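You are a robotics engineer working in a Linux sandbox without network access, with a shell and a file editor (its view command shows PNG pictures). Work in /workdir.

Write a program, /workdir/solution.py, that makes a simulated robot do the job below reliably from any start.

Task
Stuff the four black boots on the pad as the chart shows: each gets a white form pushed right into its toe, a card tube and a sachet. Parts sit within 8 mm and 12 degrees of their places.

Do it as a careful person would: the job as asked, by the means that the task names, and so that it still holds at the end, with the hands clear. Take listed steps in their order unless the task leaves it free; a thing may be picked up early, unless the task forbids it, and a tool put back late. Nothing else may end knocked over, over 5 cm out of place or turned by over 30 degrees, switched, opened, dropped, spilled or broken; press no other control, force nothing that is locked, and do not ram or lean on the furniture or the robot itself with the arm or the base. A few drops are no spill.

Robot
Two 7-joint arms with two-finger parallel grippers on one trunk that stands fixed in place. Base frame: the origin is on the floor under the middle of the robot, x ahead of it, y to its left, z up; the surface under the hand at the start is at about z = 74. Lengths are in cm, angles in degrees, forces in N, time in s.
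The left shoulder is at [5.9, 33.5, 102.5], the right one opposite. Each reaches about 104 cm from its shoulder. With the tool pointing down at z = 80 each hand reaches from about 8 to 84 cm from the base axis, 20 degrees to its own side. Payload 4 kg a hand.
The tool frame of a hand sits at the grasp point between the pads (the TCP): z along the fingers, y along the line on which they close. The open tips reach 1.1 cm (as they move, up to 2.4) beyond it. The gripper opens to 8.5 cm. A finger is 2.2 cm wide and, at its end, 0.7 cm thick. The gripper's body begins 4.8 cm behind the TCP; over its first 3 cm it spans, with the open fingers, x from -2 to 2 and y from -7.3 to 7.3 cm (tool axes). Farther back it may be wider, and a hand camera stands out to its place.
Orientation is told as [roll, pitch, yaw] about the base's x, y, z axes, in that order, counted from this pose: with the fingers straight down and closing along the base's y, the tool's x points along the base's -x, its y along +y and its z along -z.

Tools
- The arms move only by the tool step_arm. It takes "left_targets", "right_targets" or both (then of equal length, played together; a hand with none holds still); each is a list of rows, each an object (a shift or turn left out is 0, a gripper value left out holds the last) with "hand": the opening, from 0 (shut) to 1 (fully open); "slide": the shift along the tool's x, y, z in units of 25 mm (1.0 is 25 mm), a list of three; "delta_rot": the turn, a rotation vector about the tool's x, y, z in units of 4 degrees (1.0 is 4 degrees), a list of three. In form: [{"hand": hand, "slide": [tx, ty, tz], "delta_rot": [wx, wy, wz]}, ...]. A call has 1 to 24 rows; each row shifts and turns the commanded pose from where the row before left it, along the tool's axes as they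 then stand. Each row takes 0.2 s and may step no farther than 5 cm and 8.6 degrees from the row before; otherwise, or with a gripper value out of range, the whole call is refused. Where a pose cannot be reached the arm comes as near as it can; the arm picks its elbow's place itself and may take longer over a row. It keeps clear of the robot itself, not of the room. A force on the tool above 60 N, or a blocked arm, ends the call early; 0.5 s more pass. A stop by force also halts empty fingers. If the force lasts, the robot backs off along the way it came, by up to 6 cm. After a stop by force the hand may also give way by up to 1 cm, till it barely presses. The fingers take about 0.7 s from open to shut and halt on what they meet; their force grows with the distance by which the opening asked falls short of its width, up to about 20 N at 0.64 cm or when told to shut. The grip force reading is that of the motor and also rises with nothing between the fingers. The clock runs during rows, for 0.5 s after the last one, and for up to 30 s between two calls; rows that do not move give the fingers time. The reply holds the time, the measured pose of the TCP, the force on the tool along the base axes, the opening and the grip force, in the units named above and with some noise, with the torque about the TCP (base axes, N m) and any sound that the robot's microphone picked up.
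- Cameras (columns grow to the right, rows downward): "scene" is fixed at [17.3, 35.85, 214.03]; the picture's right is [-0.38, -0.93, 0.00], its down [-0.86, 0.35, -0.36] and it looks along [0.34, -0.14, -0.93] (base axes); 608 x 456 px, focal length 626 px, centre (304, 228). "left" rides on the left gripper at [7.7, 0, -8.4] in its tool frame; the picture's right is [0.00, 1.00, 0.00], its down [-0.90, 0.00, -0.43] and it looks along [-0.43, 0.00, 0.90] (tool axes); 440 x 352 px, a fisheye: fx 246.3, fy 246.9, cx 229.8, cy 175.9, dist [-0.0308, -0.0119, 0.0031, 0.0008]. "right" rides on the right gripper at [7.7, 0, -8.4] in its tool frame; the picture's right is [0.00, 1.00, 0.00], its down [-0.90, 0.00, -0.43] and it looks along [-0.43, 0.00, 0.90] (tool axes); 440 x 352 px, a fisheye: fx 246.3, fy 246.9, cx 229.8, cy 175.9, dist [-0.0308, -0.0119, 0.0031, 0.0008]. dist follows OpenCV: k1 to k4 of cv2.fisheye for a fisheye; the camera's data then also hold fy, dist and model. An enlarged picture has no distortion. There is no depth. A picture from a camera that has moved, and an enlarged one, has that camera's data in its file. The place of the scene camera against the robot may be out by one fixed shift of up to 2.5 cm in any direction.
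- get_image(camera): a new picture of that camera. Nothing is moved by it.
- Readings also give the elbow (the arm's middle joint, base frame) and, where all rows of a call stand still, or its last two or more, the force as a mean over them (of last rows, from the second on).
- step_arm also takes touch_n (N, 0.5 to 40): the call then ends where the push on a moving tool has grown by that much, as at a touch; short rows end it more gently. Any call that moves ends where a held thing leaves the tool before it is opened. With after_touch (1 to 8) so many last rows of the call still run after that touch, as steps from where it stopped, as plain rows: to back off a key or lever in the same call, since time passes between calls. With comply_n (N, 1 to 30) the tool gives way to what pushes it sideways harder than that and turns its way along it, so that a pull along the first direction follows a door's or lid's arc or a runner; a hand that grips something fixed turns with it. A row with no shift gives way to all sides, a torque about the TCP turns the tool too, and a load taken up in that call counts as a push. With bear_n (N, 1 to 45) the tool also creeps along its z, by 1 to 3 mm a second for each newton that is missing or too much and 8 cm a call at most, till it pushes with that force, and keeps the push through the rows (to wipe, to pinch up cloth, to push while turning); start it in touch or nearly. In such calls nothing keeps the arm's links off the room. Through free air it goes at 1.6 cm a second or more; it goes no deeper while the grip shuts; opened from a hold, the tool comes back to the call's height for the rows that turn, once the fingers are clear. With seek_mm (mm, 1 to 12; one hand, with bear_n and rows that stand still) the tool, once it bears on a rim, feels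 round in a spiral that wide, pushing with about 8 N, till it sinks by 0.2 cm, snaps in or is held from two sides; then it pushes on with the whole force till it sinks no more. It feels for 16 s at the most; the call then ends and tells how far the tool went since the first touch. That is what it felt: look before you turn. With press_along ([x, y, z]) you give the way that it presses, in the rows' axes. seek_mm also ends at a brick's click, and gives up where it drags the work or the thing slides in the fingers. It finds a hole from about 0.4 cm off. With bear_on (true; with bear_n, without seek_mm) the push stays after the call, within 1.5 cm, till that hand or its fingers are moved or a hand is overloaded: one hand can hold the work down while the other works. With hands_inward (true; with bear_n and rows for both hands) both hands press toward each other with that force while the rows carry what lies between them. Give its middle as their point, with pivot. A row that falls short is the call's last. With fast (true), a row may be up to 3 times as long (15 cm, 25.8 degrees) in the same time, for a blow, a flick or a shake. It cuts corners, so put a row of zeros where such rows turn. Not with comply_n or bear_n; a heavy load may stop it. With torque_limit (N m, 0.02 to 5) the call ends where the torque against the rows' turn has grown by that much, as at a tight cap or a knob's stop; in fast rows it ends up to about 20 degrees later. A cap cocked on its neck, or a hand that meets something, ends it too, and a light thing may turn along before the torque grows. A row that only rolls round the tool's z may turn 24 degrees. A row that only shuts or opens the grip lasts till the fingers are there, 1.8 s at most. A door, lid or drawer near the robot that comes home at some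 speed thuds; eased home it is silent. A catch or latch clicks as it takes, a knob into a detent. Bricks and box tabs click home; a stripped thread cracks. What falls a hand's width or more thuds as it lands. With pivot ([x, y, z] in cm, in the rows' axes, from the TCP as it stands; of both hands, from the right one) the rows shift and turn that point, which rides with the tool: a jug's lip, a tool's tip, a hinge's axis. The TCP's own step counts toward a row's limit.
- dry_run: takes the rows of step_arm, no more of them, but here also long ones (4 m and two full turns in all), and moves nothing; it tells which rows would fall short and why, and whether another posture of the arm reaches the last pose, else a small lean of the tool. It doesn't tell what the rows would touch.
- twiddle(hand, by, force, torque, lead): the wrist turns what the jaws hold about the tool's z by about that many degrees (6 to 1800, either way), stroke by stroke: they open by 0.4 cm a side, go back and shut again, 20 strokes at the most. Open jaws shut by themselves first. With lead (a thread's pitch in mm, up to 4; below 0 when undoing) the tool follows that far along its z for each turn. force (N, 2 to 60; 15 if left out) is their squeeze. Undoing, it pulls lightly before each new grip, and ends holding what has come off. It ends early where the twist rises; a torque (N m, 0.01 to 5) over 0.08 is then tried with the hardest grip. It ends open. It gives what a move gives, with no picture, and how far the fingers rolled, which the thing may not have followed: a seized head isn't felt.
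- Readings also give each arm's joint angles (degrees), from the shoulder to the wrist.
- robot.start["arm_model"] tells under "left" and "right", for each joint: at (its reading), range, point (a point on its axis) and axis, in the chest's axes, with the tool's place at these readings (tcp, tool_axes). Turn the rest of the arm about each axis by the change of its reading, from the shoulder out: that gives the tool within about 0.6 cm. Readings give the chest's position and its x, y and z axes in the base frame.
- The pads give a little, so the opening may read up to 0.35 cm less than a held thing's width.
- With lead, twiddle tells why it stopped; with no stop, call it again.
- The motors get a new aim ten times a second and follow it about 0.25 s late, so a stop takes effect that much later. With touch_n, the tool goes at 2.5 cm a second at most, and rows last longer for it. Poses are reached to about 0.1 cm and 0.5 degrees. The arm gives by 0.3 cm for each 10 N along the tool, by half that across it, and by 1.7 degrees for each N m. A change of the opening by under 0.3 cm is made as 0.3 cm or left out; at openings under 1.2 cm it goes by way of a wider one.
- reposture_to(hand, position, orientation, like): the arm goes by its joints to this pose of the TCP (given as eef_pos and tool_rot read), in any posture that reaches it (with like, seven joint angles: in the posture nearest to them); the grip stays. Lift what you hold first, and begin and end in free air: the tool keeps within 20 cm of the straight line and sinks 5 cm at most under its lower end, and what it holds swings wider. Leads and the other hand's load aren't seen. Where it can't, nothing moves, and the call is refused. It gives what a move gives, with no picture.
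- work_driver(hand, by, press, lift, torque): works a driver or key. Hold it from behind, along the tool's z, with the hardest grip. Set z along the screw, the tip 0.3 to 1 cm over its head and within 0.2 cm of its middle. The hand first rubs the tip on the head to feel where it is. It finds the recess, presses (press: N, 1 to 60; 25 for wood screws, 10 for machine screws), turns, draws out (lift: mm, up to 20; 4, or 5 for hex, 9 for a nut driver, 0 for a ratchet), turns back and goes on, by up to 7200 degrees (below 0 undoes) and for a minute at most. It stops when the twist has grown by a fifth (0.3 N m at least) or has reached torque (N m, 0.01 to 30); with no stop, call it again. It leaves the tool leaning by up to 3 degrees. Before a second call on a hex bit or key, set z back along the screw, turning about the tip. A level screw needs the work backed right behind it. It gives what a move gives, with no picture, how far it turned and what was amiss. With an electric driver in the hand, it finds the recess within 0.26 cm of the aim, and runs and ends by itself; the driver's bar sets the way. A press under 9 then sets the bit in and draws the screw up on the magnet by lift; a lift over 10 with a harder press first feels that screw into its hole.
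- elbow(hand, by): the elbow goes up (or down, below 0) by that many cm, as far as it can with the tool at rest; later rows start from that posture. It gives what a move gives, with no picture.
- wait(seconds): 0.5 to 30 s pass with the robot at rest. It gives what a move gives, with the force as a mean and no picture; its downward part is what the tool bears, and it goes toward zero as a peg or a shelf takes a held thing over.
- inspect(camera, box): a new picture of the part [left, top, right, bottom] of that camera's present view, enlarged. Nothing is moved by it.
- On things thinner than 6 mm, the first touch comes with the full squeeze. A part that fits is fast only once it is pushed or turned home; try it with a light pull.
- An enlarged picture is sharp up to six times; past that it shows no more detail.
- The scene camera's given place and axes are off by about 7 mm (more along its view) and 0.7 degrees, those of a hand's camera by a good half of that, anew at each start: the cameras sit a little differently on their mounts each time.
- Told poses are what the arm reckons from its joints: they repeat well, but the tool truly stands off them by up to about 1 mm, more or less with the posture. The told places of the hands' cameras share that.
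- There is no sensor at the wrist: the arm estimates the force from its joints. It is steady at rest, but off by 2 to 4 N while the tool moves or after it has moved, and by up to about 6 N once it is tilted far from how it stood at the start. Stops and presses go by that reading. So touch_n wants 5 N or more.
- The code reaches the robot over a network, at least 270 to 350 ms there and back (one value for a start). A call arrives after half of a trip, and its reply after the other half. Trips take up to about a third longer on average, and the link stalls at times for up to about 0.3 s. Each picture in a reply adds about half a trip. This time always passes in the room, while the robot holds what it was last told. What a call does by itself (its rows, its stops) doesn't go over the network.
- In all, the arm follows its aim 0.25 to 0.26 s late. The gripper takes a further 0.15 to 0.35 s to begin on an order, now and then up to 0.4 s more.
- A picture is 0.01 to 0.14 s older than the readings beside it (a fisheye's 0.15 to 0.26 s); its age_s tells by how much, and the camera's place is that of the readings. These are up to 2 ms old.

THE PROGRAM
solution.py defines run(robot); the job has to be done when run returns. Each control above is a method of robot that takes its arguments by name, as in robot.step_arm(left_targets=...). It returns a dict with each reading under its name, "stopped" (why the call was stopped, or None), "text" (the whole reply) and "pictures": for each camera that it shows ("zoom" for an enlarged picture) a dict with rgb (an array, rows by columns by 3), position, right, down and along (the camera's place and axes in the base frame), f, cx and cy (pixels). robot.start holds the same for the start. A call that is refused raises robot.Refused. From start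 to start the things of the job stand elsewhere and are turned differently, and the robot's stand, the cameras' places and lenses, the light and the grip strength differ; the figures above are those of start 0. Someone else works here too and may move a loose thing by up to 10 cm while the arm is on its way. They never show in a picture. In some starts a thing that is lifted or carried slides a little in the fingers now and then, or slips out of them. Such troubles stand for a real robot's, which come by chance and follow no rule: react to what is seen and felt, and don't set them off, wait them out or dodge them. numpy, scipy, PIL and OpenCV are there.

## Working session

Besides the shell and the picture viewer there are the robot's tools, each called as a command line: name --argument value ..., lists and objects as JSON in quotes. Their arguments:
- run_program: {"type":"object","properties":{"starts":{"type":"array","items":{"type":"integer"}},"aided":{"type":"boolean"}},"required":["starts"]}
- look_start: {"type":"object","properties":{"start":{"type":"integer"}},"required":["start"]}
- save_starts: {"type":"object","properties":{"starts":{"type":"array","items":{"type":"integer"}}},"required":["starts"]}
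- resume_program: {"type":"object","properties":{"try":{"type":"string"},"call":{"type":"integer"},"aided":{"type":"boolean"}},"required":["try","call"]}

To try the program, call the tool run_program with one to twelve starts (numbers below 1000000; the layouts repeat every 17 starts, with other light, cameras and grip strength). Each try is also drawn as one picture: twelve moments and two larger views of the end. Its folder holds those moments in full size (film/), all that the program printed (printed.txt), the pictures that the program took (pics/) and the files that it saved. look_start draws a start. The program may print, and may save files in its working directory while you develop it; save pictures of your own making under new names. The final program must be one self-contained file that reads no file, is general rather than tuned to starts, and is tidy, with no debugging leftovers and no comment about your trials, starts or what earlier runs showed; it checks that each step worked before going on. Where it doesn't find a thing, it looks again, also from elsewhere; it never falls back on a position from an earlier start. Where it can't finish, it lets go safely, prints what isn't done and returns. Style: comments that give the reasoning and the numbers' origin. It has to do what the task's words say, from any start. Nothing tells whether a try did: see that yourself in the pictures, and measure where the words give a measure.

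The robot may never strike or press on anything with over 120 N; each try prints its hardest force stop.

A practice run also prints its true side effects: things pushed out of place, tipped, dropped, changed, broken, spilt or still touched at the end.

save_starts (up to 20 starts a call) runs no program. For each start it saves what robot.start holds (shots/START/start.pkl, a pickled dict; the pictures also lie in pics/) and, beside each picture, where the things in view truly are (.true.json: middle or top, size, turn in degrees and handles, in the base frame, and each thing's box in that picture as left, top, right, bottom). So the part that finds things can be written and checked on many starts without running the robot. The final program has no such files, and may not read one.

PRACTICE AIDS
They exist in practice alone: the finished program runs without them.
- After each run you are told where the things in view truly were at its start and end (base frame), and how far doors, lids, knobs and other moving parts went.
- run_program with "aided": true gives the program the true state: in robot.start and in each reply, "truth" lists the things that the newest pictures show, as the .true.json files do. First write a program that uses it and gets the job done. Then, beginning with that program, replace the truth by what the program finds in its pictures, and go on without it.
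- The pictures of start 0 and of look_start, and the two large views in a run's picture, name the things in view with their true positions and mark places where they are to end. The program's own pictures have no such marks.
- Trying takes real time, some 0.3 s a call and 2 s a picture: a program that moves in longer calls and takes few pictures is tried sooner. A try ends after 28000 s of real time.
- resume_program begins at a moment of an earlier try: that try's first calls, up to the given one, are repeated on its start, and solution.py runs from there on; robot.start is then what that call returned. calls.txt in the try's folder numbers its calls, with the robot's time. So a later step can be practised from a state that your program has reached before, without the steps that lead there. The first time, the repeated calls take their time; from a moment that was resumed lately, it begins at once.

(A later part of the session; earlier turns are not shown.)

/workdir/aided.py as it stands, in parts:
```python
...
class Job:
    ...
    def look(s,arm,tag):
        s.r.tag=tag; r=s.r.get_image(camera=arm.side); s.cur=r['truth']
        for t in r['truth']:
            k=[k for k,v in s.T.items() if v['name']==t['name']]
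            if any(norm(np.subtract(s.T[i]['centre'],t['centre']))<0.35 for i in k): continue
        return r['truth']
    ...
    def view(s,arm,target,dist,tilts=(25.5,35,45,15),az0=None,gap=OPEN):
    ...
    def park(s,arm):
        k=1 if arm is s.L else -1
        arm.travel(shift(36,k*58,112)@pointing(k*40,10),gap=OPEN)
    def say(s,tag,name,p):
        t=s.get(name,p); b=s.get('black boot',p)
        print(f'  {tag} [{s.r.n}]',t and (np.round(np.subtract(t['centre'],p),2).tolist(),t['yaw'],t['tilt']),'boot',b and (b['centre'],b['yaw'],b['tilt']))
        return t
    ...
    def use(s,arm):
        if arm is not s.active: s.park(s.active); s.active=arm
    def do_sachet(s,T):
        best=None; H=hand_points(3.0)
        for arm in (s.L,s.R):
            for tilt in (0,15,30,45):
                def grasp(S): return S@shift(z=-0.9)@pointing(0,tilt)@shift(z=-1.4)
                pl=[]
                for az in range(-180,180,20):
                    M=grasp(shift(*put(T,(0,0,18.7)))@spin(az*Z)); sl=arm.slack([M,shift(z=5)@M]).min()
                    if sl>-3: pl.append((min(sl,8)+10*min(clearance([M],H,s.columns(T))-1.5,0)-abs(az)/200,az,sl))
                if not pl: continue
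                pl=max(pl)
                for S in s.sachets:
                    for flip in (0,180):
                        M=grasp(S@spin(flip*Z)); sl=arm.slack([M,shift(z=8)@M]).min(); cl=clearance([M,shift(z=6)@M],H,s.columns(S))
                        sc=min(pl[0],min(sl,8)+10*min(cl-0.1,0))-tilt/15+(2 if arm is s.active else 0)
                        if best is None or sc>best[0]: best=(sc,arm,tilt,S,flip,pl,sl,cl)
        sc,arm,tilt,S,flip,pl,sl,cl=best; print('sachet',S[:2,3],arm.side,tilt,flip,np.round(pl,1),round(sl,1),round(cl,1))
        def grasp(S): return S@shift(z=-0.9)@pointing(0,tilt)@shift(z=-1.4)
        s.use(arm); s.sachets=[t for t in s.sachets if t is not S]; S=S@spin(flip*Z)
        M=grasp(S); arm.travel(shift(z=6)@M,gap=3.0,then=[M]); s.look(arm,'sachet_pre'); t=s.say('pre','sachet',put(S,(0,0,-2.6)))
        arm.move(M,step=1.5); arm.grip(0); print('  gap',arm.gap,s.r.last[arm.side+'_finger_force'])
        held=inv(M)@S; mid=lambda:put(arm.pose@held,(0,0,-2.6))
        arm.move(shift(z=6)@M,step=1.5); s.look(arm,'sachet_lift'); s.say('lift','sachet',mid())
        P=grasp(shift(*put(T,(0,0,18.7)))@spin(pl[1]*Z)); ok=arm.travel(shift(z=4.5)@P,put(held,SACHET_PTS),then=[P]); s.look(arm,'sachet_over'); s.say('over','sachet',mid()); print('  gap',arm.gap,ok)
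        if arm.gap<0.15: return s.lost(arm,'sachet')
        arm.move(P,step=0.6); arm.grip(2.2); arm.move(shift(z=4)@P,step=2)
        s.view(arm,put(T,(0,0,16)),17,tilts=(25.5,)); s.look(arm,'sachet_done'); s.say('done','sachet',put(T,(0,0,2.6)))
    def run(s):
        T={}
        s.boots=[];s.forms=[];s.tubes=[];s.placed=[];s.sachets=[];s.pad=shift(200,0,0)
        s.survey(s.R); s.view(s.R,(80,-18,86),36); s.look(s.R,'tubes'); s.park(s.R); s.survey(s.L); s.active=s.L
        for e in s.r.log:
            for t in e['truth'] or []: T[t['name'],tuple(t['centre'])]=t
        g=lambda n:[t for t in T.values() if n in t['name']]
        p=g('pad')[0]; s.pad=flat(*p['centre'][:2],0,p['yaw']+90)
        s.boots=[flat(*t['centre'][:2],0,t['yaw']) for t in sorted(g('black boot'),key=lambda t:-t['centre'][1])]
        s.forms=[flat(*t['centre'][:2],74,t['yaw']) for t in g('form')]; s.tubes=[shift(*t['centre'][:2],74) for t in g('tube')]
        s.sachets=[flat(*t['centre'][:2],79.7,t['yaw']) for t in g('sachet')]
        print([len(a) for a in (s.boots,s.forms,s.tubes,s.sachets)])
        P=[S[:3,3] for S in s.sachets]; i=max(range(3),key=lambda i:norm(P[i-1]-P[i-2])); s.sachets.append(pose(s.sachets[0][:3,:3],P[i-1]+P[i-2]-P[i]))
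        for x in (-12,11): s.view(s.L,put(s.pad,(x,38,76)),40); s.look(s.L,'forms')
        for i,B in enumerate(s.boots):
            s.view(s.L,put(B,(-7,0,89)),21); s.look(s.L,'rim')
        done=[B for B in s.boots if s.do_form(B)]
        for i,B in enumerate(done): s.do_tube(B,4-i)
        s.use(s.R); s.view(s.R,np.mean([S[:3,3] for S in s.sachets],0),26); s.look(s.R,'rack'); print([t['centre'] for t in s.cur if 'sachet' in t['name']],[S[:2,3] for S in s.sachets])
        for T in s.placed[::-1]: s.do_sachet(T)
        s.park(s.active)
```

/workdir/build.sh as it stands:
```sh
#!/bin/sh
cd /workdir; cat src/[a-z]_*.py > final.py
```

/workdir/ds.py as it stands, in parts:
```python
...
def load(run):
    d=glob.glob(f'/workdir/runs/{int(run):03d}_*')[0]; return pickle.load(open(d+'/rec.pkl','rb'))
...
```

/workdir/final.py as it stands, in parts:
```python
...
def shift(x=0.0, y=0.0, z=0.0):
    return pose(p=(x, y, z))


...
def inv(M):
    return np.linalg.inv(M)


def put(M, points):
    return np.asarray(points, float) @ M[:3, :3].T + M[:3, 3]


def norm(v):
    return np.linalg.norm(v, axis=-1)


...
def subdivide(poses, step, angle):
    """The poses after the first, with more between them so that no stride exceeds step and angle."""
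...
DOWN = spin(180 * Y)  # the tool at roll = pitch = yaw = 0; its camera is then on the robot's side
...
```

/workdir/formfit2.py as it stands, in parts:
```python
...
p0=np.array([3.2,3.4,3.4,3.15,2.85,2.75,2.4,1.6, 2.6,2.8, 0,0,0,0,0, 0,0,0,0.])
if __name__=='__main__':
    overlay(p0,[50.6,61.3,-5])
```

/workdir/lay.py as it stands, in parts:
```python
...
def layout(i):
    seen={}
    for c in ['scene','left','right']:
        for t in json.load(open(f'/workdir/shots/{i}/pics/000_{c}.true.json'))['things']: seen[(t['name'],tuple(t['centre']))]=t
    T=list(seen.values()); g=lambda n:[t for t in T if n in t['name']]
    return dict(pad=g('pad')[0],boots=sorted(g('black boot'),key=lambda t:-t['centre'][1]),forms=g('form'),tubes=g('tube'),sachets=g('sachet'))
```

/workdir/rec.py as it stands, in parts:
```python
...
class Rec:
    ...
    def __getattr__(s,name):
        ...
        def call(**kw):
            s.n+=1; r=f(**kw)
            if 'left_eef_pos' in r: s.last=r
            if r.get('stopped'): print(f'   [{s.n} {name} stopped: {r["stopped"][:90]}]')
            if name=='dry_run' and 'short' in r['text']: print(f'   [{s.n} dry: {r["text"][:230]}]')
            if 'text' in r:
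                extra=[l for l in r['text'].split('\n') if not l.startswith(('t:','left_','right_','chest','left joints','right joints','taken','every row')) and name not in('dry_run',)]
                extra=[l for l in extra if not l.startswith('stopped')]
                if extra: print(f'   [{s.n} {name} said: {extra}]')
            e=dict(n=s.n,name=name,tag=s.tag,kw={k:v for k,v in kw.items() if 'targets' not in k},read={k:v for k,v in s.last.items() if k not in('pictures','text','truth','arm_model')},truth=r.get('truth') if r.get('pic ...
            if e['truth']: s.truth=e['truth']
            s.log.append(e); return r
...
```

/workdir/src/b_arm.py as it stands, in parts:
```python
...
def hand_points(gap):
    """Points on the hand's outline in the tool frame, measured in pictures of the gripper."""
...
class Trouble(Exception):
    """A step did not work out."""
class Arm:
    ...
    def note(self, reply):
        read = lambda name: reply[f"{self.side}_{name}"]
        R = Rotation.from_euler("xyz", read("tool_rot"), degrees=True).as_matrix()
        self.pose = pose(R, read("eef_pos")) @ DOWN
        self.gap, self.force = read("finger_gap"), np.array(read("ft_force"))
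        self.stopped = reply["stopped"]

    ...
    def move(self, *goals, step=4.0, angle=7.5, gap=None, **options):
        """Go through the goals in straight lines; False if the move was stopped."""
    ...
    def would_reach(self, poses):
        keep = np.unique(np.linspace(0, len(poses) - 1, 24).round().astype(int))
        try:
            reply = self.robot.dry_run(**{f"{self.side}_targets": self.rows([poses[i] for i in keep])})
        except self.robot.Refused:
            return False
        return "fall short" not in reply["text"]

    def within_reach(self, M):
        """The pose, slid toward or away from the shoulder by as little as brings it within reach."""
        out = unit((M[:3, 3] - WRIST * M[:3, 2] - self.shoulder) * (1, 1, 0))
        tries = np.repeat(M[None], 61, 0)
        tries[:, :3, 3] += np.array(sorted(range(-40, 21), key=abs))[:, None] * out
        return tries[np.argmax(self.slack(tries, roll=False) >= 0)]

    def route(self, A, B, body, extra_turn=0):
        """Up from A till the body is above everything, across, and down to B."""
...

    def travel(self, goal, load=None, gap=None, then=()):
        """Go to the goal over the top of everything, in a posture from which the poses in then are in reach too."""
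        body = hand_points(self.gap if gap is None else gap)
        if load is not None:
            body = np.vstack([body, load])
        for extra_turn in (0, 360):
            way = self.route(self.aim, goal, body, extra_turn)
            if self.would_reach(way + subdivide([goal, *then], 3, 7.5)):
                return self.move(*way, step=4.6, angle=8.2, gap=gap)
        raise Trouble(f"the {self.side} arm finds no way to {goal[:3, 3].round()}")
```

```bash
cd /workdir && python - <<'EOF'
import pickle,numpy as np
np.set_printoptions(suppress=True,precision=3,linewidth=150)
for i in (0,2):
    s=pickle.load(open(f'shots/{i}/start.pkl','rb'))
    print(i,[k for k in s.keys()], s['chest position'])
    for side in ('left','right'):
        m=s['arm_model'][side]
        for k,v in m.items(): print(side,k,np.array(v).tolist())
for i in range(17):
    s=pickle.load(open(f'shots/{i}/start.pkl','rb'))
    print(i,s['chest position'],np.round(s['chest axes'],3).tolist(),s['pictures']['scene']['position'],s['pictures']['left']['f'],s['pictures']['left']['rgb'].shape,s['pictures']['right']['cx'])
EOF
grep -v "head pan" runs/013_start1/printed.txt | head -120; grep -h -i "moved\|lost\|odd" runs/013*/printed.txt
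```

```text
0 ['stopped', 'text', 't', 'left_eef_pos', 'left_tool_rot', 'left_ft_force', 'left_wrist_torque', 'left_finger_gap', 'left_finger_force', 'left_joint angles', 'left_elbow', 'right_eef_pos', 'right_tool_rot', 'right_ft_force', 'right_wrist_torque', 'right_finger_gap', 'right_finger_force', 'right_joint angles', 'right_elbow', 'chest position', 'chest axes', 'pictures', 'arm_model'] [-0.0, 0.0, 102.49]
left at [-10.66, 22.49, -54.65, 80.91, 18.21, 85.81, 136.7]
left range [[-175.0, 175.0], [-126.0, 126.0], [-175.0, 175.0], [2.0, 145.0], [-175.0, 175.0], [-117.0, 117.0], [-175.0, 175.0]]
left point [[6.0, 33.0, -12.84], [5.9, 33.53, 0.0], [13.69, 35.64, 19.44], [21.2, 36.68, 39.08], [35.95, 22.0, 37.76], [43.64, 14.76, 36.99], [43.63, 14.73, 20.25]]
left axis [[0.0, 0.0, -1.0], [-0.185, 0.9827, 0.0], [0.3759, 0.0708, 0.924], [0.6335, 0.708, -0.312], [0.7272, -0.6826, -0.0725], [0.6844, 0.7291, -0.0003], [0.0002, -0.0006, -1.0]]
left slides [False, False, False, False, False, False, False]
left tcp [43.63, 14.73, 6.04]
left tool_axes [[-1.0, -0.0019, -0.0002], [-0.0019, 1.0, -0.0006], [0.0002, -0.0006, -1.0]]
right at [-24.08, 30.42, -63.13, 79.04, 26.92, 86.46, 142.75]
right range [[-175.0, 175.0], [-126.0, 126.0], [-175.0, 175.0], [2.0, 145.0], [-175.0, 175.0], [-117.0, 117.0], [-175.0, 175.0]]
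right point [[6.0, -33.0, -12.84], [5.78, -33.49, 0.0], [15.25, -38.42, 18.14], [24.64, -42.3, 36.57], [40.87, -29.25, 35.59], [49.28, -22.83, 34.95], [49.28, -22.81, 18.2]]
right axis [[0.0, 0.0, 1.0], [0.4079, 0.913, 0.0], [-0.4623, 0.2066, -0.8623], [-0.5179, 0.7265, 0.4517], [-0.7945, -0.6042, 0.0607], [-0.6053, 0.796, -0.0002], [-0.0009, -0.0004, 1.0]]
right slides [False, False, False, False, False, False, False]
right tcp [49.3, -22.81, 4.0]
right tool_axes [[-1.0, 0.0, -0.0009], [0.0, 1.0, 0.0004], [0.0009, 0.0004, -1.0]]
2 ['stopped', 'text', 't', 'left_eef_pos', 'left_tool_rot', 'left_ft_force', 'left_wrist_torque', 'left_finger_gap', 'left_finger_force', 'left_joint angles', 'left_elbow', 'right_eef_pos', 'right_tool_rot', 'right_ft_force', 'right_wrist_torque', 'right_finger_gap', 'right_finger_force', 'right_joint angles', 'right_elbow', 'chest position', 'chest axes', 'head pan, tilt', 'pictures', 'arm_model'] [0.0, 0.0, 102.5]
left at [17.39, 23.19, -21.89, 79.66, 8.64, 78.86, 140.56]
left range [[-175.0, 175.0], [-126.0, 126.0], [-175.0, 175.0], [2.0, 145.0], [-175.0, 175.0], [-117.0, 117.0], [-175.0, 175.0]]
left point [[6.0, 33.0, -12.84], [6.16, 33.51, 0.0], [14.26, 31.64, 19.34], [21.78, 28.67, 38.77], [37.2, 15.2, 34.81], [45.23, 8.6, 32.75], [45.2, 8.61, 16.0]]
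left axis [[0.0, 0.0, -1.0], [0.2989, 0.9543, 0.0], [0.3758, -0.1177, 0.9192], [0.6044, 0.783, -0.1469], [0.7585, -0.622, -0.1946], [0.6342, 0.7732, 0.0006], [-0.0007, 0.0013, -1.0]]
left slides [False, False, False, False, False, False, False]
left tcp [45.19, 8.63, 1.8]
left tool_axes [[-1.0, -0.0015, 0.0007], [-0.0015, 1.0, 0.0013], [-0.0007, 0.0013, -1.0]]
right at [30.04, 25.65, 54.08, 86.72, -20.97, 78.25, -154.45]
right range [[-175.0, 175.0], [-126.0, 126.0], [-175.0, 175.0], [2.0, 145.0], [-175.0, 175.0], [-117.0, 117.0], [-175.0, 175.0]]
right point [[6.0, -33.0, -12.84], [6.27, -33.47, 0.0], [14.47, -29.46, 18.97], [22.57, -24.34, 37.71], [41.19, -32.61, 33.28], [50.56, -37.08, 31.14], [50.59, -37.07, 14.39]]
right axis [[0.0, 0.0, 1.0], [-0.5006, 0.8657, 0.0], [-0.3747, -0.2167, -0.9015], [0.3384, 0.8733, -0.3505], [-0.8832, 0.4232, 0.2019], [0.4322, 0.9018, 0.0001], [-0.0016, 0.0007, 1.0]]
right slides [False, False, False, False, False, False, False]
right tcp [50.62, -37.08, 0.19]
right tool_axes [[-1.0, 0.0009, -0.0016], [0.0009, 1.0, -0.0007], [0.0016, -0.0007, -1.0]]
0 [-0.0, 0.0, 102.49] [[1.0, -0.0, 0.0], [0.0, 1.0, 0.0], [0.0, 0.0, 1.0]] [ 17.3   35.85 214.03] 246.3 (352, 440, 3) 229.8
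1 [-0.01, -0.01, 102.48] [[1.0, 0.0, 0.0], [0.0, 1.0, 0.0], [0.0, 0.0, 1.0]] [  9.19  33.76 220.09] 246.3 (352, 440, 3) 229.8
2 [0.0, 0.0, 102.5] [[1.0, 0.0, 0.0], [0.0, 1.0, 0.0], [0.0, 0.0, 1.0]] [  3.65   1.56 147.11] 246.3 (352, 440, 3) 229.8
3 [0.01, -0.01, 102.46] [[1.0, -0.0, 0.0], [0.0, 1.0, 0.0], [0.0, 0.0, 1.0]] [ 27.91  17.05 184.21] 246.3 (352, 440, 3) 229.8
4 [-0.0, -0.0, 102.49] [[1.0, -0.0, 0.0], [0.0, 1.0, 0.0], [0.0, 0.0, 1.0]] [ 25.77  21.67 185.02] 246.3 (352, 440, 3) 229.8
5 [0.01, 0.02, 102.48] [[1.0, -0.0, 0.0], [0.0, 1.0, 0.0], [0.0, 0.0, 1.0]] [ 18.61 -63.1  197.56] 246.3 (352, 440, 3) 229.8
6 [0.01, -0.0, 102.47] [[1.0, 0.0, 0.0], [0.0, 1.0, 0.0], [0.0, 0.0, 1.0]] [ 12.39 -62.75 192.39] 246.3 (352, 440, 3) 229.8
7 [-0.0, 0.01, 102.47] [[1.0, -0.0, 0.0], [0.0, 1.0, 0.0], [0.0, 0.0, 1.0]] [ 26.83 -53.32 195.79] 246.3 (352, 440, 3) 229.8
8 [-0.0, 0.0, 102.48] [[1.0, -0.0, 0.0], [0.0, 1.0, 0.0], [0.0, 0.0, 1.0]] [ 15.73  20.37 215.39] 246.3 (352, 440, 3) 229.8
9 [0.01, 0.0, 102.49] [[1.0, -0.0, 0.0], [0.0, 1.0, 0.0], [0.0, 0.0, 1.0]] [ 11.34  42.95 214.76] 246.3 (352, 440, 3) 229.8
10 [0.0, 0.01, 102.49] [[1.0, -0.0, 0.0], [0.0, 1.0, 0.0], [0.0, 0.0, 1.0]] [ 14.69  52.23 216.33] 246.3 (352, 440, 3) 229.8
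11 [0.01, -0.0, 102.5] [[1.0, -0.0, 0.0], [0.0, 1.0, 0.0], [0.0, 0.0, 1.0]] [  6.85  38.88 213.79] 246.3 (352, 440, 3) 229.8
12 [-0.01, -0.0, 102.48] [[1.0, -0.0, 0.0], [0.0, 1.0, 0.0], [0.0, 0.0, 1.0]] [ 25.07   1.46 186.4 ] 246.3 (352, 440, 3) 229.8
13 [-0.0, 0.0, 102.48] [[1.0, 0.0, 0.0], [0.0, 1.0, 0.0], [0.0, 0.0, 1.0]] [ 10.39  23.88 217.57] 246.3 (352, 440, 3) 229.8
14 [-0.0, -0.01, 102.48] [[1.0, 0.0, 0.0], [0.0, 1.0, 0.0], [0.0, 0.0, 1.0]] [ 18.43 -28.14 167.13] 246.3 (352, 440, 3) 229.8
15 [0.0, -0.0, 102.49] [[1.0, -0.0, 0.0], [0.0, 1.0, 0.0], [0.0, 0.0, 1.0]] [  5.69  31.56 216.22] 246.3 (352, 440, 3) 229.8
16 [0.0, -0.02, 102.48] [[1.0, 0.0, 0.0], [0.0, 1.0, 0.0], [0.0, 0.0, 1.0]] [  4.59   3.11 148.82] 246.3 (352, 440, 3) 229.8
[4, 4, 4, 3]
form [41.8 58.9] -2 (18, 30, 2, 1) slack 9.3 clear 4.8
  pre [64] ([0.0, 0.0, 0.0], -2.0, 3) boot ([54.0, 44.9, 84.2], -1.0, 0)
  near [66] ([0.0, 0.0, 0.0], -2.0, 3) boot ([54.0, 44.9, 84.2], -1.0, 0)
  gap 0.67
  lift [70] ([0.0, 0.04, -0.06], 0.0, 3) boot ([54.0, 44.9, 84.2], -1.0, 0)
  over [73] ([-0.04, 0.14, -0.03], 2.0, 55) boot ([54.0, 44.9, 84.2], -1.0, 0)
  gap 0.67 True
  mouth [75] ([-0.03, -0.04, 0.02], 3.0, 61) boot ([54.0, 44.9, 84.2], -1.0, 0)
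  low [-1.1  0.5  2. ] [78] ([-0.08, -0.13, -0.08], 1.0, 24) boot ([53.9, 44.7, 84.2], 1.0, 0)
  inboot [83] ([-1.6, -0.1, 0.0], 2.0, 5) boot ([53.9, 44.7, 84.2], 1.0, 0)
  push slack 1 31.0
  tip [-1.039e+01 -2.000e-02  8.626e+01] wanted [-10.3   86.25 -21.  ]
  pushed [ 0.5 -2.2  1.5]
  inboot [91] ([3.8, 0.1, -0.6], 0.0, 3) boot ([53.9, 44.7, 84.2], 1.0, 0)
form [62.5 58.8] 1 (18, 30, 2, 1) slack 6.8 clear 2.9
  pre [94] ([0.0, 0.0, 0.0], 1.0, 3) boot ([53.9, 44.7, 84.2], 1.0, 0)
  near [96] ([0.0, 0.0, 0.0], 1.0, 3) boot ([53.9, 44.7, 84.2], 1.0, 0)
  gap 0.67
  lift [100] ([0.03, 0.14, -0.05], 3.0, 4) boot ([53.9, 44.7, 84.2], 1.0, 0)
  over [103] ([-0.05, 0.16, 0.02], 2.0, 55) boot ([53.9, 33.7, 84.2], -1.0, 0)
  gap 0.67 True
  mouth [105] ([-0.03, 0.05, -0.07], 3.0, 61) boot ([53.9, 33.7, 84.2], -1.0, 0)
  low [-0.3  1.8  3. ] [108] ([-0.02, -0.07, -0.07], 1.0, 24) boot ([53.9, 33.7, 84.2], -1.0, 0)
  inboot [113] ([-1.8, -0.1, 0.0], 0.0, 5) boot ([53.9, 33.7, 84.2], -1.0, 0)
  push slack 1 29.0
  tip [-1.058e+01 -3.000e-02  8.640e+01] wanted [-10.57  86.36 -21.  ]
  pushed [-0.7  1.   3. ]
  inboot [121] ([3.8, -0.3, -0.6], 1.0, 3) boot ([53.9, 33.7, 84.2], -1.0, 0)
form [64.9 69.8] 19 (18, 30, 2, 1) slack 10.0 clear 2.8
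  pre [124] ([0.0, 0.0, 0.0], 19.0, 3) boot ([53.9, 44.7, 84.2], 1.0, 0)
  near [126] ([0.0, 0.0, 0.0], 19.0, 3) boot ([53.9, 44.7, 84.2], 1.0, 0)
  gap 0.67
  lift [130] ([-0.05, -0.01, -0.0], 21.0, 3) boot ([53.9, 44.7, 84.2], 1.0, 0)
  over [133] ([-0.03, 0.19, -0.06], 1.0, 55) boot ([53.7, 19.7, 84.2], -1.0, 0)
  gap 0.67 True
  mouth [135] ([-0.04, -0.16, -0.03], 2.0, 61) boot ([53.7, 19.7, 84.2], -1.0, 0)
  low [0.5 0.7 1.8] [138] ([-0.1, -0.17, -0.0], 1.0, 23) boot ([53.7, 19.5, 84.2], 1.0, 0)
  inboot [143] ([-1.4, -0.2, -0.1], 1.0, 5) boot ([53.7, 19.5, 84.2], 1.0, 0)
  push slack 1 32.0
  tip [-1.023e+01 -6.000e-02  8.621e+01] wanted [-10.21  86.22 -20.72]
  pushed [-0.4  0.6  0.6]
  inboot [151] ([3.8, 0.0, -0.6], 0.0, 3) boot ([53.7, 19.5, 84.2], 1.0, 0)
form [41.2 73.1] -19 (15, 25, 2, 1) slack -3.3 clear 6.0
  pre [154] ([0.0, 0.0, 0.0], -19.0, 3) boot ([53.9, 44.7, 84.2], 1.0, 0)
  near [156] ([0.0, 0.0, 0.0], -19.0, 3) boot ([53.9, 44.7, 84.2], 1.0, 0)
  gap 0.67
  lift [160] ([0.01, 0.01, -0.05], -18.0, 3) boot ([53.9, 44.7, 84.2], 1.0, 0)
  over [164] ([-0.09, 0.07, 0.02], 1.0, 55) boot ([53.6, 8.5, 84.2], -1.0, 0)
  gap 0.67 True
  mouth [166] ([-0.02, -0.03, -0.02], 1.0, 61) boot ([53.6, 8.5, 84.2], -1.0, 0)
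  low [-0.1 -1.6  2.1] [169] ([-0.04, -0.04, 0.02], 0.0, 24) boot ([53.6, 8.5, 84.2], -1.0, 0)
  inboot [174] ([-1.4, -0.1, -0.1], 0.0, 5) boot ([53.6, 8.5, 84.2], -1.0, 0)
  push slack -1 29.0
  tip [-1.020e+01 -1.000e-02  8.619e+01] wanted [-10.21  86.22 -20.71]
  pushed [-2.6  1.2  3.4]
  inboot [182] ([3.9, -0.2, -0.6], 1.0, 3) boot ([53.6, 8.5, 84.2], -1.0, 0)
tube [49.7 -7.9] left 10 [ 8.   0.  43.3] [ 7.9  0.  29.7]
  pre [185] ([0.0, 0.0, 0.0], -117.0, 0) boot ([53.6, 8.5, 84.2], -1.0, 0)
  gap 5.48 12.6
  lift [189] ([0.02, 0.0, -0.05], -117.0, 0) boot ([53.6, 8.5, 84.2], -1.0, 0)
  over [193] ([0.04, -0.02, -0.04], -117.0, 0) boot ([53.9, 44.7, 84.2], 1.0, 0)
  gap 5.48 True
  set [-0.3  0.2  1.4] [195] ([0.12, 0.02, 14.83], -117.0, 0) boot ([53.9, 44.7, 84.2], 1.0, 0)
  done [198] ([0.4, -0.06, -0.15], -118.0, 2) boot ([53.9, 44.7, 84.2], 1.0, 0)
tube [61.5 -8. ] left 10 [ 8.   0.  17.4] [ 7.9  0.  26.6]
  pre [201] ([0.0, 0.0, 0.0], -68.0, 0) boot ([53.6, 8.5, 84.2], -1.0, 0)
  gap 5.44 10.7
  lift [205] ([0.04, 0.05, -0.09], -68.0, 0) boot ([53.6, 8.5, 84.2], -1.0, 0)
  over [208] ([-0.04, -0.03, -0.09], -68.0, 0) boot ([53.9, 33.7, 84.2], -1.0, 0)
  gap 5.44 True
  set [0.9 0.4 2.1] [210] ([0.41, 10.6, -0.41], -118.0, 2) boot ([53.9, 33.7, 84.2], -1.0, 0)
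  done [213] ([0.1, 0.06, -0.15], -68.0, 1) boot ([53.9, 33.7, 84.2], -1.0, 0)
tube [ 72.5 -12.2] right 10 [ 8.   0.  18.4] [ 7.8 30.  10.1]
  pre [218] ([0.0, 0.0, 0.0], 126.0, 0) boot ([53.6, 8.5, 84.2], -1.0, 0)
  gap 5.48 11.3
  lift [222] ([0.08, -0.02, -0.05], 126.0, 0) boot ([53.6, 8.5, 84.2], -1.0, 0)
  over [225] ([0.11, 0.0, -0.02], 156.0, 0) boot ([53.7, 19.5, 84.2], 1.0, 0)
  gap 5.48 True
  set [-0.3 -0.2  2.1] [227] ([0.44, 14.51, -0.34], -68.0, 1) boot ([53.7, 19.5, 84.2], 1.0, 0)
  done [230] ([0.2, 0.04, -0.15], 156.0, 2) boot ([53.7, 19.5, 84.2], 1.0, 0)
tube [ 70.1 -25.4] right 10 [ 8.   0.  37.7] [ 7.9  0.  26.7]
  pre [233] ([0.0, 0.0, 0.0], -46.0, 0) boot ([53.6, 8.5, 84.2], -1.0, 0)
  gap 5.35 7.9
  lift [237] ([-0.02, -0.01, -0.01], -46.0, 0) boot ([53.6, 8.5, 84.2], -1.0, 0)
  over [240] ([0.08, -0.06, -0.06], -46.0, 0) boot ([53.6, 8.5, 84.2], -1.0, 0)
  gap 5.35 True
  set [-0.3  0.2  3. ] [242] ([0.35, 10.74, -0.35], 156.0, 2) boot ([53.6, 8.5, 84.2], -1.0, 0)
  done [245] ([0.2, -0.14, -0.15], -45.0, 1) boot ([53.6, 8.5, 84.2], -1.0, 0)
[[35.8, -7.7, 77.1], [35.5, -14.9, 77.1], [40.7, -7.9, 77.1]] [array([35.8, -7.7]), array([ 35.5, -14.9]), array([40.7, -7.9]), array([ 40.4, -15.1])]
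sachet [35.8 -7.7] right 0 0 [ 8.   0.  27.6] 25.1 0.4
  pre [252] ([0.0, 0.0, -0.0], -92.0, 0) boot ([53.6, 8.5, 84.2], -1.0, 0)
  gap 0.76 40.0
  lift [256] ([-0.04, -0.04, 0.09], -92.0, 0) boot ([53.6, 8.5, 84.2], -1.0, 0)
  over [259] ([-0.09, -0.07, 0.06], 0.0, 1) boot ([53.6, 8.5, 84.2], -1.0, 0)
  gap 0.76 True
   [261 step_arm said: ['heard: thud']]
  done [265] ([-0.0, -0.04, -0.15], 0.0, 1) boot ([53.6, 8.5, 84.2], -1.0, 0)
sachet [ 35.5 -14.9] right 15 0 [ 8.   0.  26.5] 24.6 0.3
  pre [269] ([0.0, 0.0, -0.0], -92.0, 0) boot ([53.6, 8.5, 84.2], -1.0, 0)
  gap 0.76 40.2
  lift [273] ([-0.03, -0.06, -0.01], -92.0, 0) boot ([53.6, 8.5, 84.2], -1.0, 0)
  over [276] ([-0.13, -0.05, -0.01], 0.0, 0) boot ([53.7, 19.5, 84.2], 1.0, 0)
  gap 0.76 True
   [278 step_arm said: ['heard: thud']]
  done [282] ([0.2, -0.06, -0.15], 0.0, 2) boot ([53.7, 19.5, 84.2], 1.0, 0)
sachet [40.7 -7.9] left 0 0 [ 8.   0.  39.6] 53.5 3.8
  pre [288] ([0.0, 0.0, -0.0], -92.0, 0) boot ([53.6, 8.5, 84.2], -1.0, 0)
  gap 0.76 40.0
  lift [292] ([-0.05, -0.02, -0.09], -92.0, 1) boot ([53.6, 8.5, 84.2], -1.0, 0)
  over [295] ([-0.03, -0.07, -0.0], 0.0, 0) boot ([53.9, 33.7, 84.2], -1.0, 0)
  gap 0.76 True
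   [297 step_arm said: ['heard: thud']]
  done [301] ([0.2, -0.04, -0.15], 0.0, 1) boot ([53.9, 33.7, 84.2], -1.0, 0)
sachet [ 40.4 -15.1] left 0 0 [ 8.   0.  41.3] 46.5 3.9
  pre [304] ([5.1, 23.7, 3.2], 0.0, 1) boot ([53.6, 8.5, 84.2], -1.0, 0)
  gap 0.76 40.0
  lift [308] ([5.05, 23.76, -2.87], 0.0, 1) boot ([53.6, 8.5, 84.2], -1.0, 0)
  over [311] ([0.02, -10.83, -18.04], 0.0, 1) boot ([53.9, 44.7, 84.2], 1.0, 0)
  gap 0.76 True
```

```bash
cd /workdir && cat > ds.py <<'EOF'
import pickle,cv2,numpy as np,glob,sys
def load(run):
    """run: '13' or '13.2' (run 13, start 2)"""
    run,_,st=str(run).partition('.')
    d=sorted(glob.glob(f'/workdir/runs/{int(run):03d}_start{st or "*"}'))[0]; R=pickle.load(open(d+'/rec.pkl','rb')); R['dir']=d; return R
def pics(R,tag=None,ns=None):
    out=[]
    for e in R['log']:
        if e['pics'] and (tag is None or e['tag'].startswith(tag)) and (ns is None or e['n'] in ns):
            for k,p in e['pics'].items(): out.append(dict(p,n=e['n'],tag=e['tag'],truth=e['truth'],read=e['read'],side=e['kw'].get('camera'),key=k))
    return out
def sheet(ims,labels,out='v/a.png',cols=4,sc=1.0,g=0.7):
    L=[]
    for im,l in zip(ims,labels):
        im=(255*(im/255.)**g).astype(np.uint8)
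        if sc!=1: im=cv2.resize(im,None,fx=sc,fy=sc,interpolation=cv2.INTER_CUBIC if sc>1 else cv2.INTER_AREA)
        im=np.ascontiguousarray(im[...,::-1]); cv2.putText(im,l,(3,14),0,0.5,(0,255,255),1); L.append(im)
    H=max(i.shape[0] for i in L);W=max(i.shape[1] for i in L); M=np.zeros(((len(L)+cols-1)//cols*H,cols*W,3),np.uint8)
    for k,i in enumerate(L): M[k//cols*H:k//cols*H+i.shape[0],k%cols*W:k%cols*W+i.shape[1]]=i
    cv2.imwrite('/workdir/'+out,M)
if __name__=='__main__':
    P=[]; a=sys.argv[2]
    for run in sys.argv[1].split(','):
        R=load(run)
        if a[0].isdigit():
            ns=set()
            for part in a.split(','):
                lo,_,hi=part.partition('-'); ns|=set(range(int(lo),int(hi or lo)+1))
            Q=pics(R,ns=ns)
        else:
            Q=[]
            for t in a.split(','):
                t,_,k=t.partition(':'); q=pics(R,t); Q+=q[int(k):][:1] if k else q
        P+=[dict(p,run=run) for p in Q]
    sheet([p['rgb'] for p in P],[f"{p['run']} {p['n']} {p['tag']}" for p in P],cols=int(sys.argv[3]) if len(sys.argv)>3 else 4,sc=float(sys.argv[4]) if len(sys.argv)>4 else 0.9,g=float(sys.argv[5]) if len(sys.argv)>5 else 0.7)
EOF
python - <<'EOF'
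import ds,numpy as np
for run in ('13.2','13.4'):
    R=ds.load(run); print(run)
    for e in R['log']:
        if e['pics'] and e['kw']['camera']=='left' and e['tag'] not in('form_near','form_lift','form_mouth'):
            r=e['read']; print(e['n'],e['tag'][:11].ljust(11),np.round(r['left_eef_pos']).astype(int),np.round(r['left_joint angles']).astype(int),np.round(r['left_elbow']).astype(int))
EOF
```

```text
13.2
30 surveyleft0 [ 48  32 112] [ -6  10   3  84 -15  81  71] [ 13  34 144]
33 surveyleft1 [ 44  38 114] [-11 -14   2 111 -10  49  18] [ -4  32 143]
36 surveyleft2 [ 48  48 112] [-14   8  -6  88  17  72 -55] [ 12  35 144]
40 surveyleft3 [ 58  36 108] [-23  36 -39  56  17  96 112] [ 28  43 137]
43 surveyleft4 [ 46  18 110] [ 13   2 -33 108  44  60 -86] [  8  33 144]
46 surveyleft5 [ 52  22 110] [  10   27  -17   63   16   96 -124] [ 25  30 140]
49 forms       [ 40  53 105] [-24  -4   6 116   1  43  -1] [  3  32 144]
52 forms       [ 63  52 105] [-16  23   5  83  -3  49   3] [ 22  38 141]
55 rim         [43 35 99] [ -7  -3  -4 126  -1  31   1] [  4  33 144]
58 rim         [42 24 99] [  1  -2 -12 126  -1  31   1] [  4  34 144]
61 rim         [42 11 99] [ 11   4 -21 120   3  31  -3] [  9  33 145]
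64 rim         [41  1 99] [ 22  12 -25 110  11  33 -10] [ 14  30 144]
67 form_pre    [26 57 88] [ 45 -74 109 115  13  57 152] [-21  62 115]
76 form_over   [ 48  36 113] [121 -33 115  71   1  96  71] [ 19  51 138]
81 form_low    [48 36 92] [ 97 -46 107 122  12  27  93] [ 11  62 132]
86 form_in     [43 35 99] [ 33  -5  34 128   6  31  -6] [  4  35 144]
94 form_in     [43 34 99] [ 29  -4  29 128   5  31  -5] [  4  35 145]
97 form_pre    [27 67 88] [  51 -100   79   97   41   81  123] [-20  66  96]
106 form_over   [ 47  25 113] [123 -37  94  79  10  87  49] [ 21  53 136]
111 form_low    [48 25 92] [110 -42 102 131  36  14  54] [ 17  59 134]
116 form_in     [42 24 99] [ 61  -6  45 128  10  31  -9] [  5  37 144]
124 form_in     [43 24 99] [ 63  -6  47 128   9  31  -8] [  5  36 144]
127 form_pre    [49 64 88] [ 68 -88  93 113  60  30  86] [ -8  72 105]
136 form_over   [ 46  11 113] [140 -37  92  81  14  79  31] [ 26  48 137]
141 form_low    [47 11 92] [146 -27 124 133  43  -2  25] [ 22  42 140]
146 form_in     [42 11 99] [138  -7 104 122  14  31 -11] [ 10  35 144]
154 form_in     [42 11 99] [136  -9  99 122  19  32 -17] [ 11  36 144]
157 form_pre    [48 57 88] [  76 -104   76  107   60   60   96] [-3 73 93]
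166 form_over   [ 46   0 113] [159 -40  94  76  22  76  16] [ 31  41 135]
171 form_low    [46  0 92] [158 -49  98 128 105  39 -45] [ 36  43 130]
176 form_in     [41  1 99] [162 -34  94 113  57  51 -50] [ 28  39 138]
13.4
27 surveyleft0 [ 48  32 112] [-21  10 -15  84 -11  80  68] [ 13  36 144]
30 surveyleft1 [ 44  38 114] [-28 -14 -10 111 -16  50  24] [ -3  28 143]
33 surveyleft2 [ 48  48 112] [-28   9 -23  87  20  74 -58] [ 12  37 144]
37 surveyleft3 [ 58  36 108] [-30  42 -61  56  32  99 103] [ 30  48 134]
40 surveyleft4 [ 46  18 110] [  9   3 -38 108  45  60 -87] [  8  33 144]
43 surveyleft5 [ 52  22 110] [  10   27  -17   64   16   96 -124] [ 25  30 140]
46 forms       [ 33  58 105] [  1 -11  36 120  13  45 -14] [ -2  34 144]
49 forms       [ 56  59 105] [ -3  19  35  91 -18  49  15] [ 20  34 142]
52 rim         [38 40 99] [ 12 -11  20 133  10  32 -11] [ -2  35 144]
55 rim         [38 30 99] [ 21 -11  12 133   6  32  -6] [ -1  36 144]
58 rim         [38 16 99] [ 31  -4   4 128   1  31   0] [  4  35 144]
61 rim         [39  6 99] [ 37   4  -2 119   0  31   0] [  9  32 144]
65 form_pre    [19 59 88] [ 29 -97  84 116  38  73 122] [-30  54  98]
74 form_over   [ 43  42 113] [102 -38  94  78  10  97  64] [ 12  58 136]
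79 form_low    [43 42 92] [ 81 -55  94 126  31  34  77] [  2  67 127]
84 form_in     [38 40 99] [ 11 -11  19 133  10  32 -10] [ -2  35 144]
92 form_in     [38 39 99] [  8 -11  16 133   8  33  -8] [ -2  35 144]
95 form_pre    [22 73 88] [ 54 -98  78  78  39  96 134] [-18  67  97]
104 form_over   [ 43  31 113] [106 -32  90  87   4  87  54] [ 13  54 138]
109 form_low    [43 31 92] [ 94 -43  97 137  30  15  63] [  9  61 134]
114 form_in     [38 29 99] [ 26 -12  16 133   9  33 -10] [ -1  37 144]
122 form_in     [38 29 99] [ 28 -12  19 133   9  33  -9] [ -1  38 144]
125 form_pre    [40 59 89] [ 61 -93  83 115  52  52 102] [-13  70 101]
134 form_over   [ 43  17 113] [130 -31  92  86   8  82  36] [ 20  48 139]
139 form_low    [43 17 92] [131 -21 113 138  36   3  31] [ 17  43 142]
144 form_in     [39 17 99] [ 78  -8  46 129  14  32 -13] [  6  38 144]
152 form_in     [38 16 99] [ 82  -9  49 129  16  32 -15] [  6  39 144]
155 form_pre    [52 70 88] [  82 -100   76   80   52   67  111] [ 1 74 96]
165 form_over   [ 43   6 113] [144 -33  90  86  14  72  19] [ 25  45 138]
170 form_low    [44  6 92] [174 -19 143 136  13  -9  38] [ 19  33 142]
175 form_in     [39  6 99] [156  -7 114 121  13  31 -10] [ 11  34 144]
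183 form_in     [39  6 99] [150 -36  80 121  60  55 -57] [ 27  44 137]
```

```bash
cd /workdir && python - <<'EOF'
s=open('src/b_arm.py').read()
a=s.index("    def travel(")
s=s[:a]+'''    def unwind(self, goal):
        """Go by the joints to high above the goal, into a posture with the shoulder and the wrist unwound."""
        high = lambda M: self.within_reach(shift(z=max(0, 117 - M[2, 3])) @ M)  # it may sink by 5 and swing a load of 16
        self.move(high(self.aim))
        M = high(goal)
        angles = Rotation.from_matrix((M @ inv(DOWN))[:3, :3]).as_euler("xyz", degrees=True)
        try:
            self.note(self.robot.reposture_to(hand=self.side, position=list(M[:3, 3]), orientation=list(angles),
                                              like=[0, 30, 0, 80, 0, 70, 0]))
        except self.robot.Refused:
            pass
        self.aim = self.pose

    def travel(self, goal, load=None, gap=None, then=()):
        """Go to the goal over the top of everything, in a posture from which the poses in then are in reach too."""
        body = hand_points(self.gap if gap is None else gap)
        if load is not None:
            body = np.vstack([body, load])
        for attempt, extra_turn in enumerate((0, 360, 0, 360)):
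            if attempt == 2:
                self.unwind(goal)
            way = self.route(self.aim, goal, body, extra_turn)
            if self.would_reach(way + subdivide([goal, *then], 3, 7.5)):
                return self.move(*way, step=4.6, angle=8.2, gap=gap)
        raise Trouble(f"the {self.side} arm finds no way to {goal[:3, 3].round()}")
'''
open('src/b_arm.py','w').write(s)
r=open('rec.py').read()
r=r.replace("('t:',","('t:','head pan',").replace("s.n+=1; r=f(**kw)","s.n+=1\n            try: r=f(**kw)\n            except s.Refused as e: print(f'   [{s.n} {name} REFUSED {e}]'); raise\n            if name=='reposture_to': print(f'   [{s.n} reposture', s.last[kw['hand']+'_joint angles'],r[kw['hand']+'_joint angles'],']')")
open('rec.py','w').write(r)
s=open('aided.py').read()
s=s.replace("        s.park(s.active)\n","        s.park(s.active)\n",1)
s=s.replace("s.use(s.R); s.view(s.R,np.mean([S[:3,3] for S in s.sachets],0),26); s.look(s.R,'rack'); print([t['centre'] for t in s.cur if 'sachet' in t['name']],[S[:2,3] for S in s.sachets])",
"s.use(s.R); s.view(s.R,np.mean([S[:3,3] for S in s.sachets],0),26); s.look(s.R,'rack'); print('rack shift',[min(norm(np.subtract(t['centre'][:2],S[:2,3])) for S in s.sachets).round(1) for t in s.cur if 'sachet' in t['name']])")
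s=s.replace("t=s.say('pre','sachet',put(S,(0,0,-2.6)))","t=s.say('pre','sachet',put(S,(0,0,-2.6)))\n        if t and 0.8<norm(np.subtract(t['centre'],put(S,(0,0,-2.6))))<12 and len(s.sachets): print('MOVED? sachet',[t['centre'] for t in s.cur if 'sachet' in t['name']])")
s=s.replace("def run(s):\n        T={}","def run(s):\n        T={}; np.set_printoptions(suppress=True)")
open('aided.py','w').write(s)
EOF
./build.sh; python -c "import aided"
```

```text
(no output)
```

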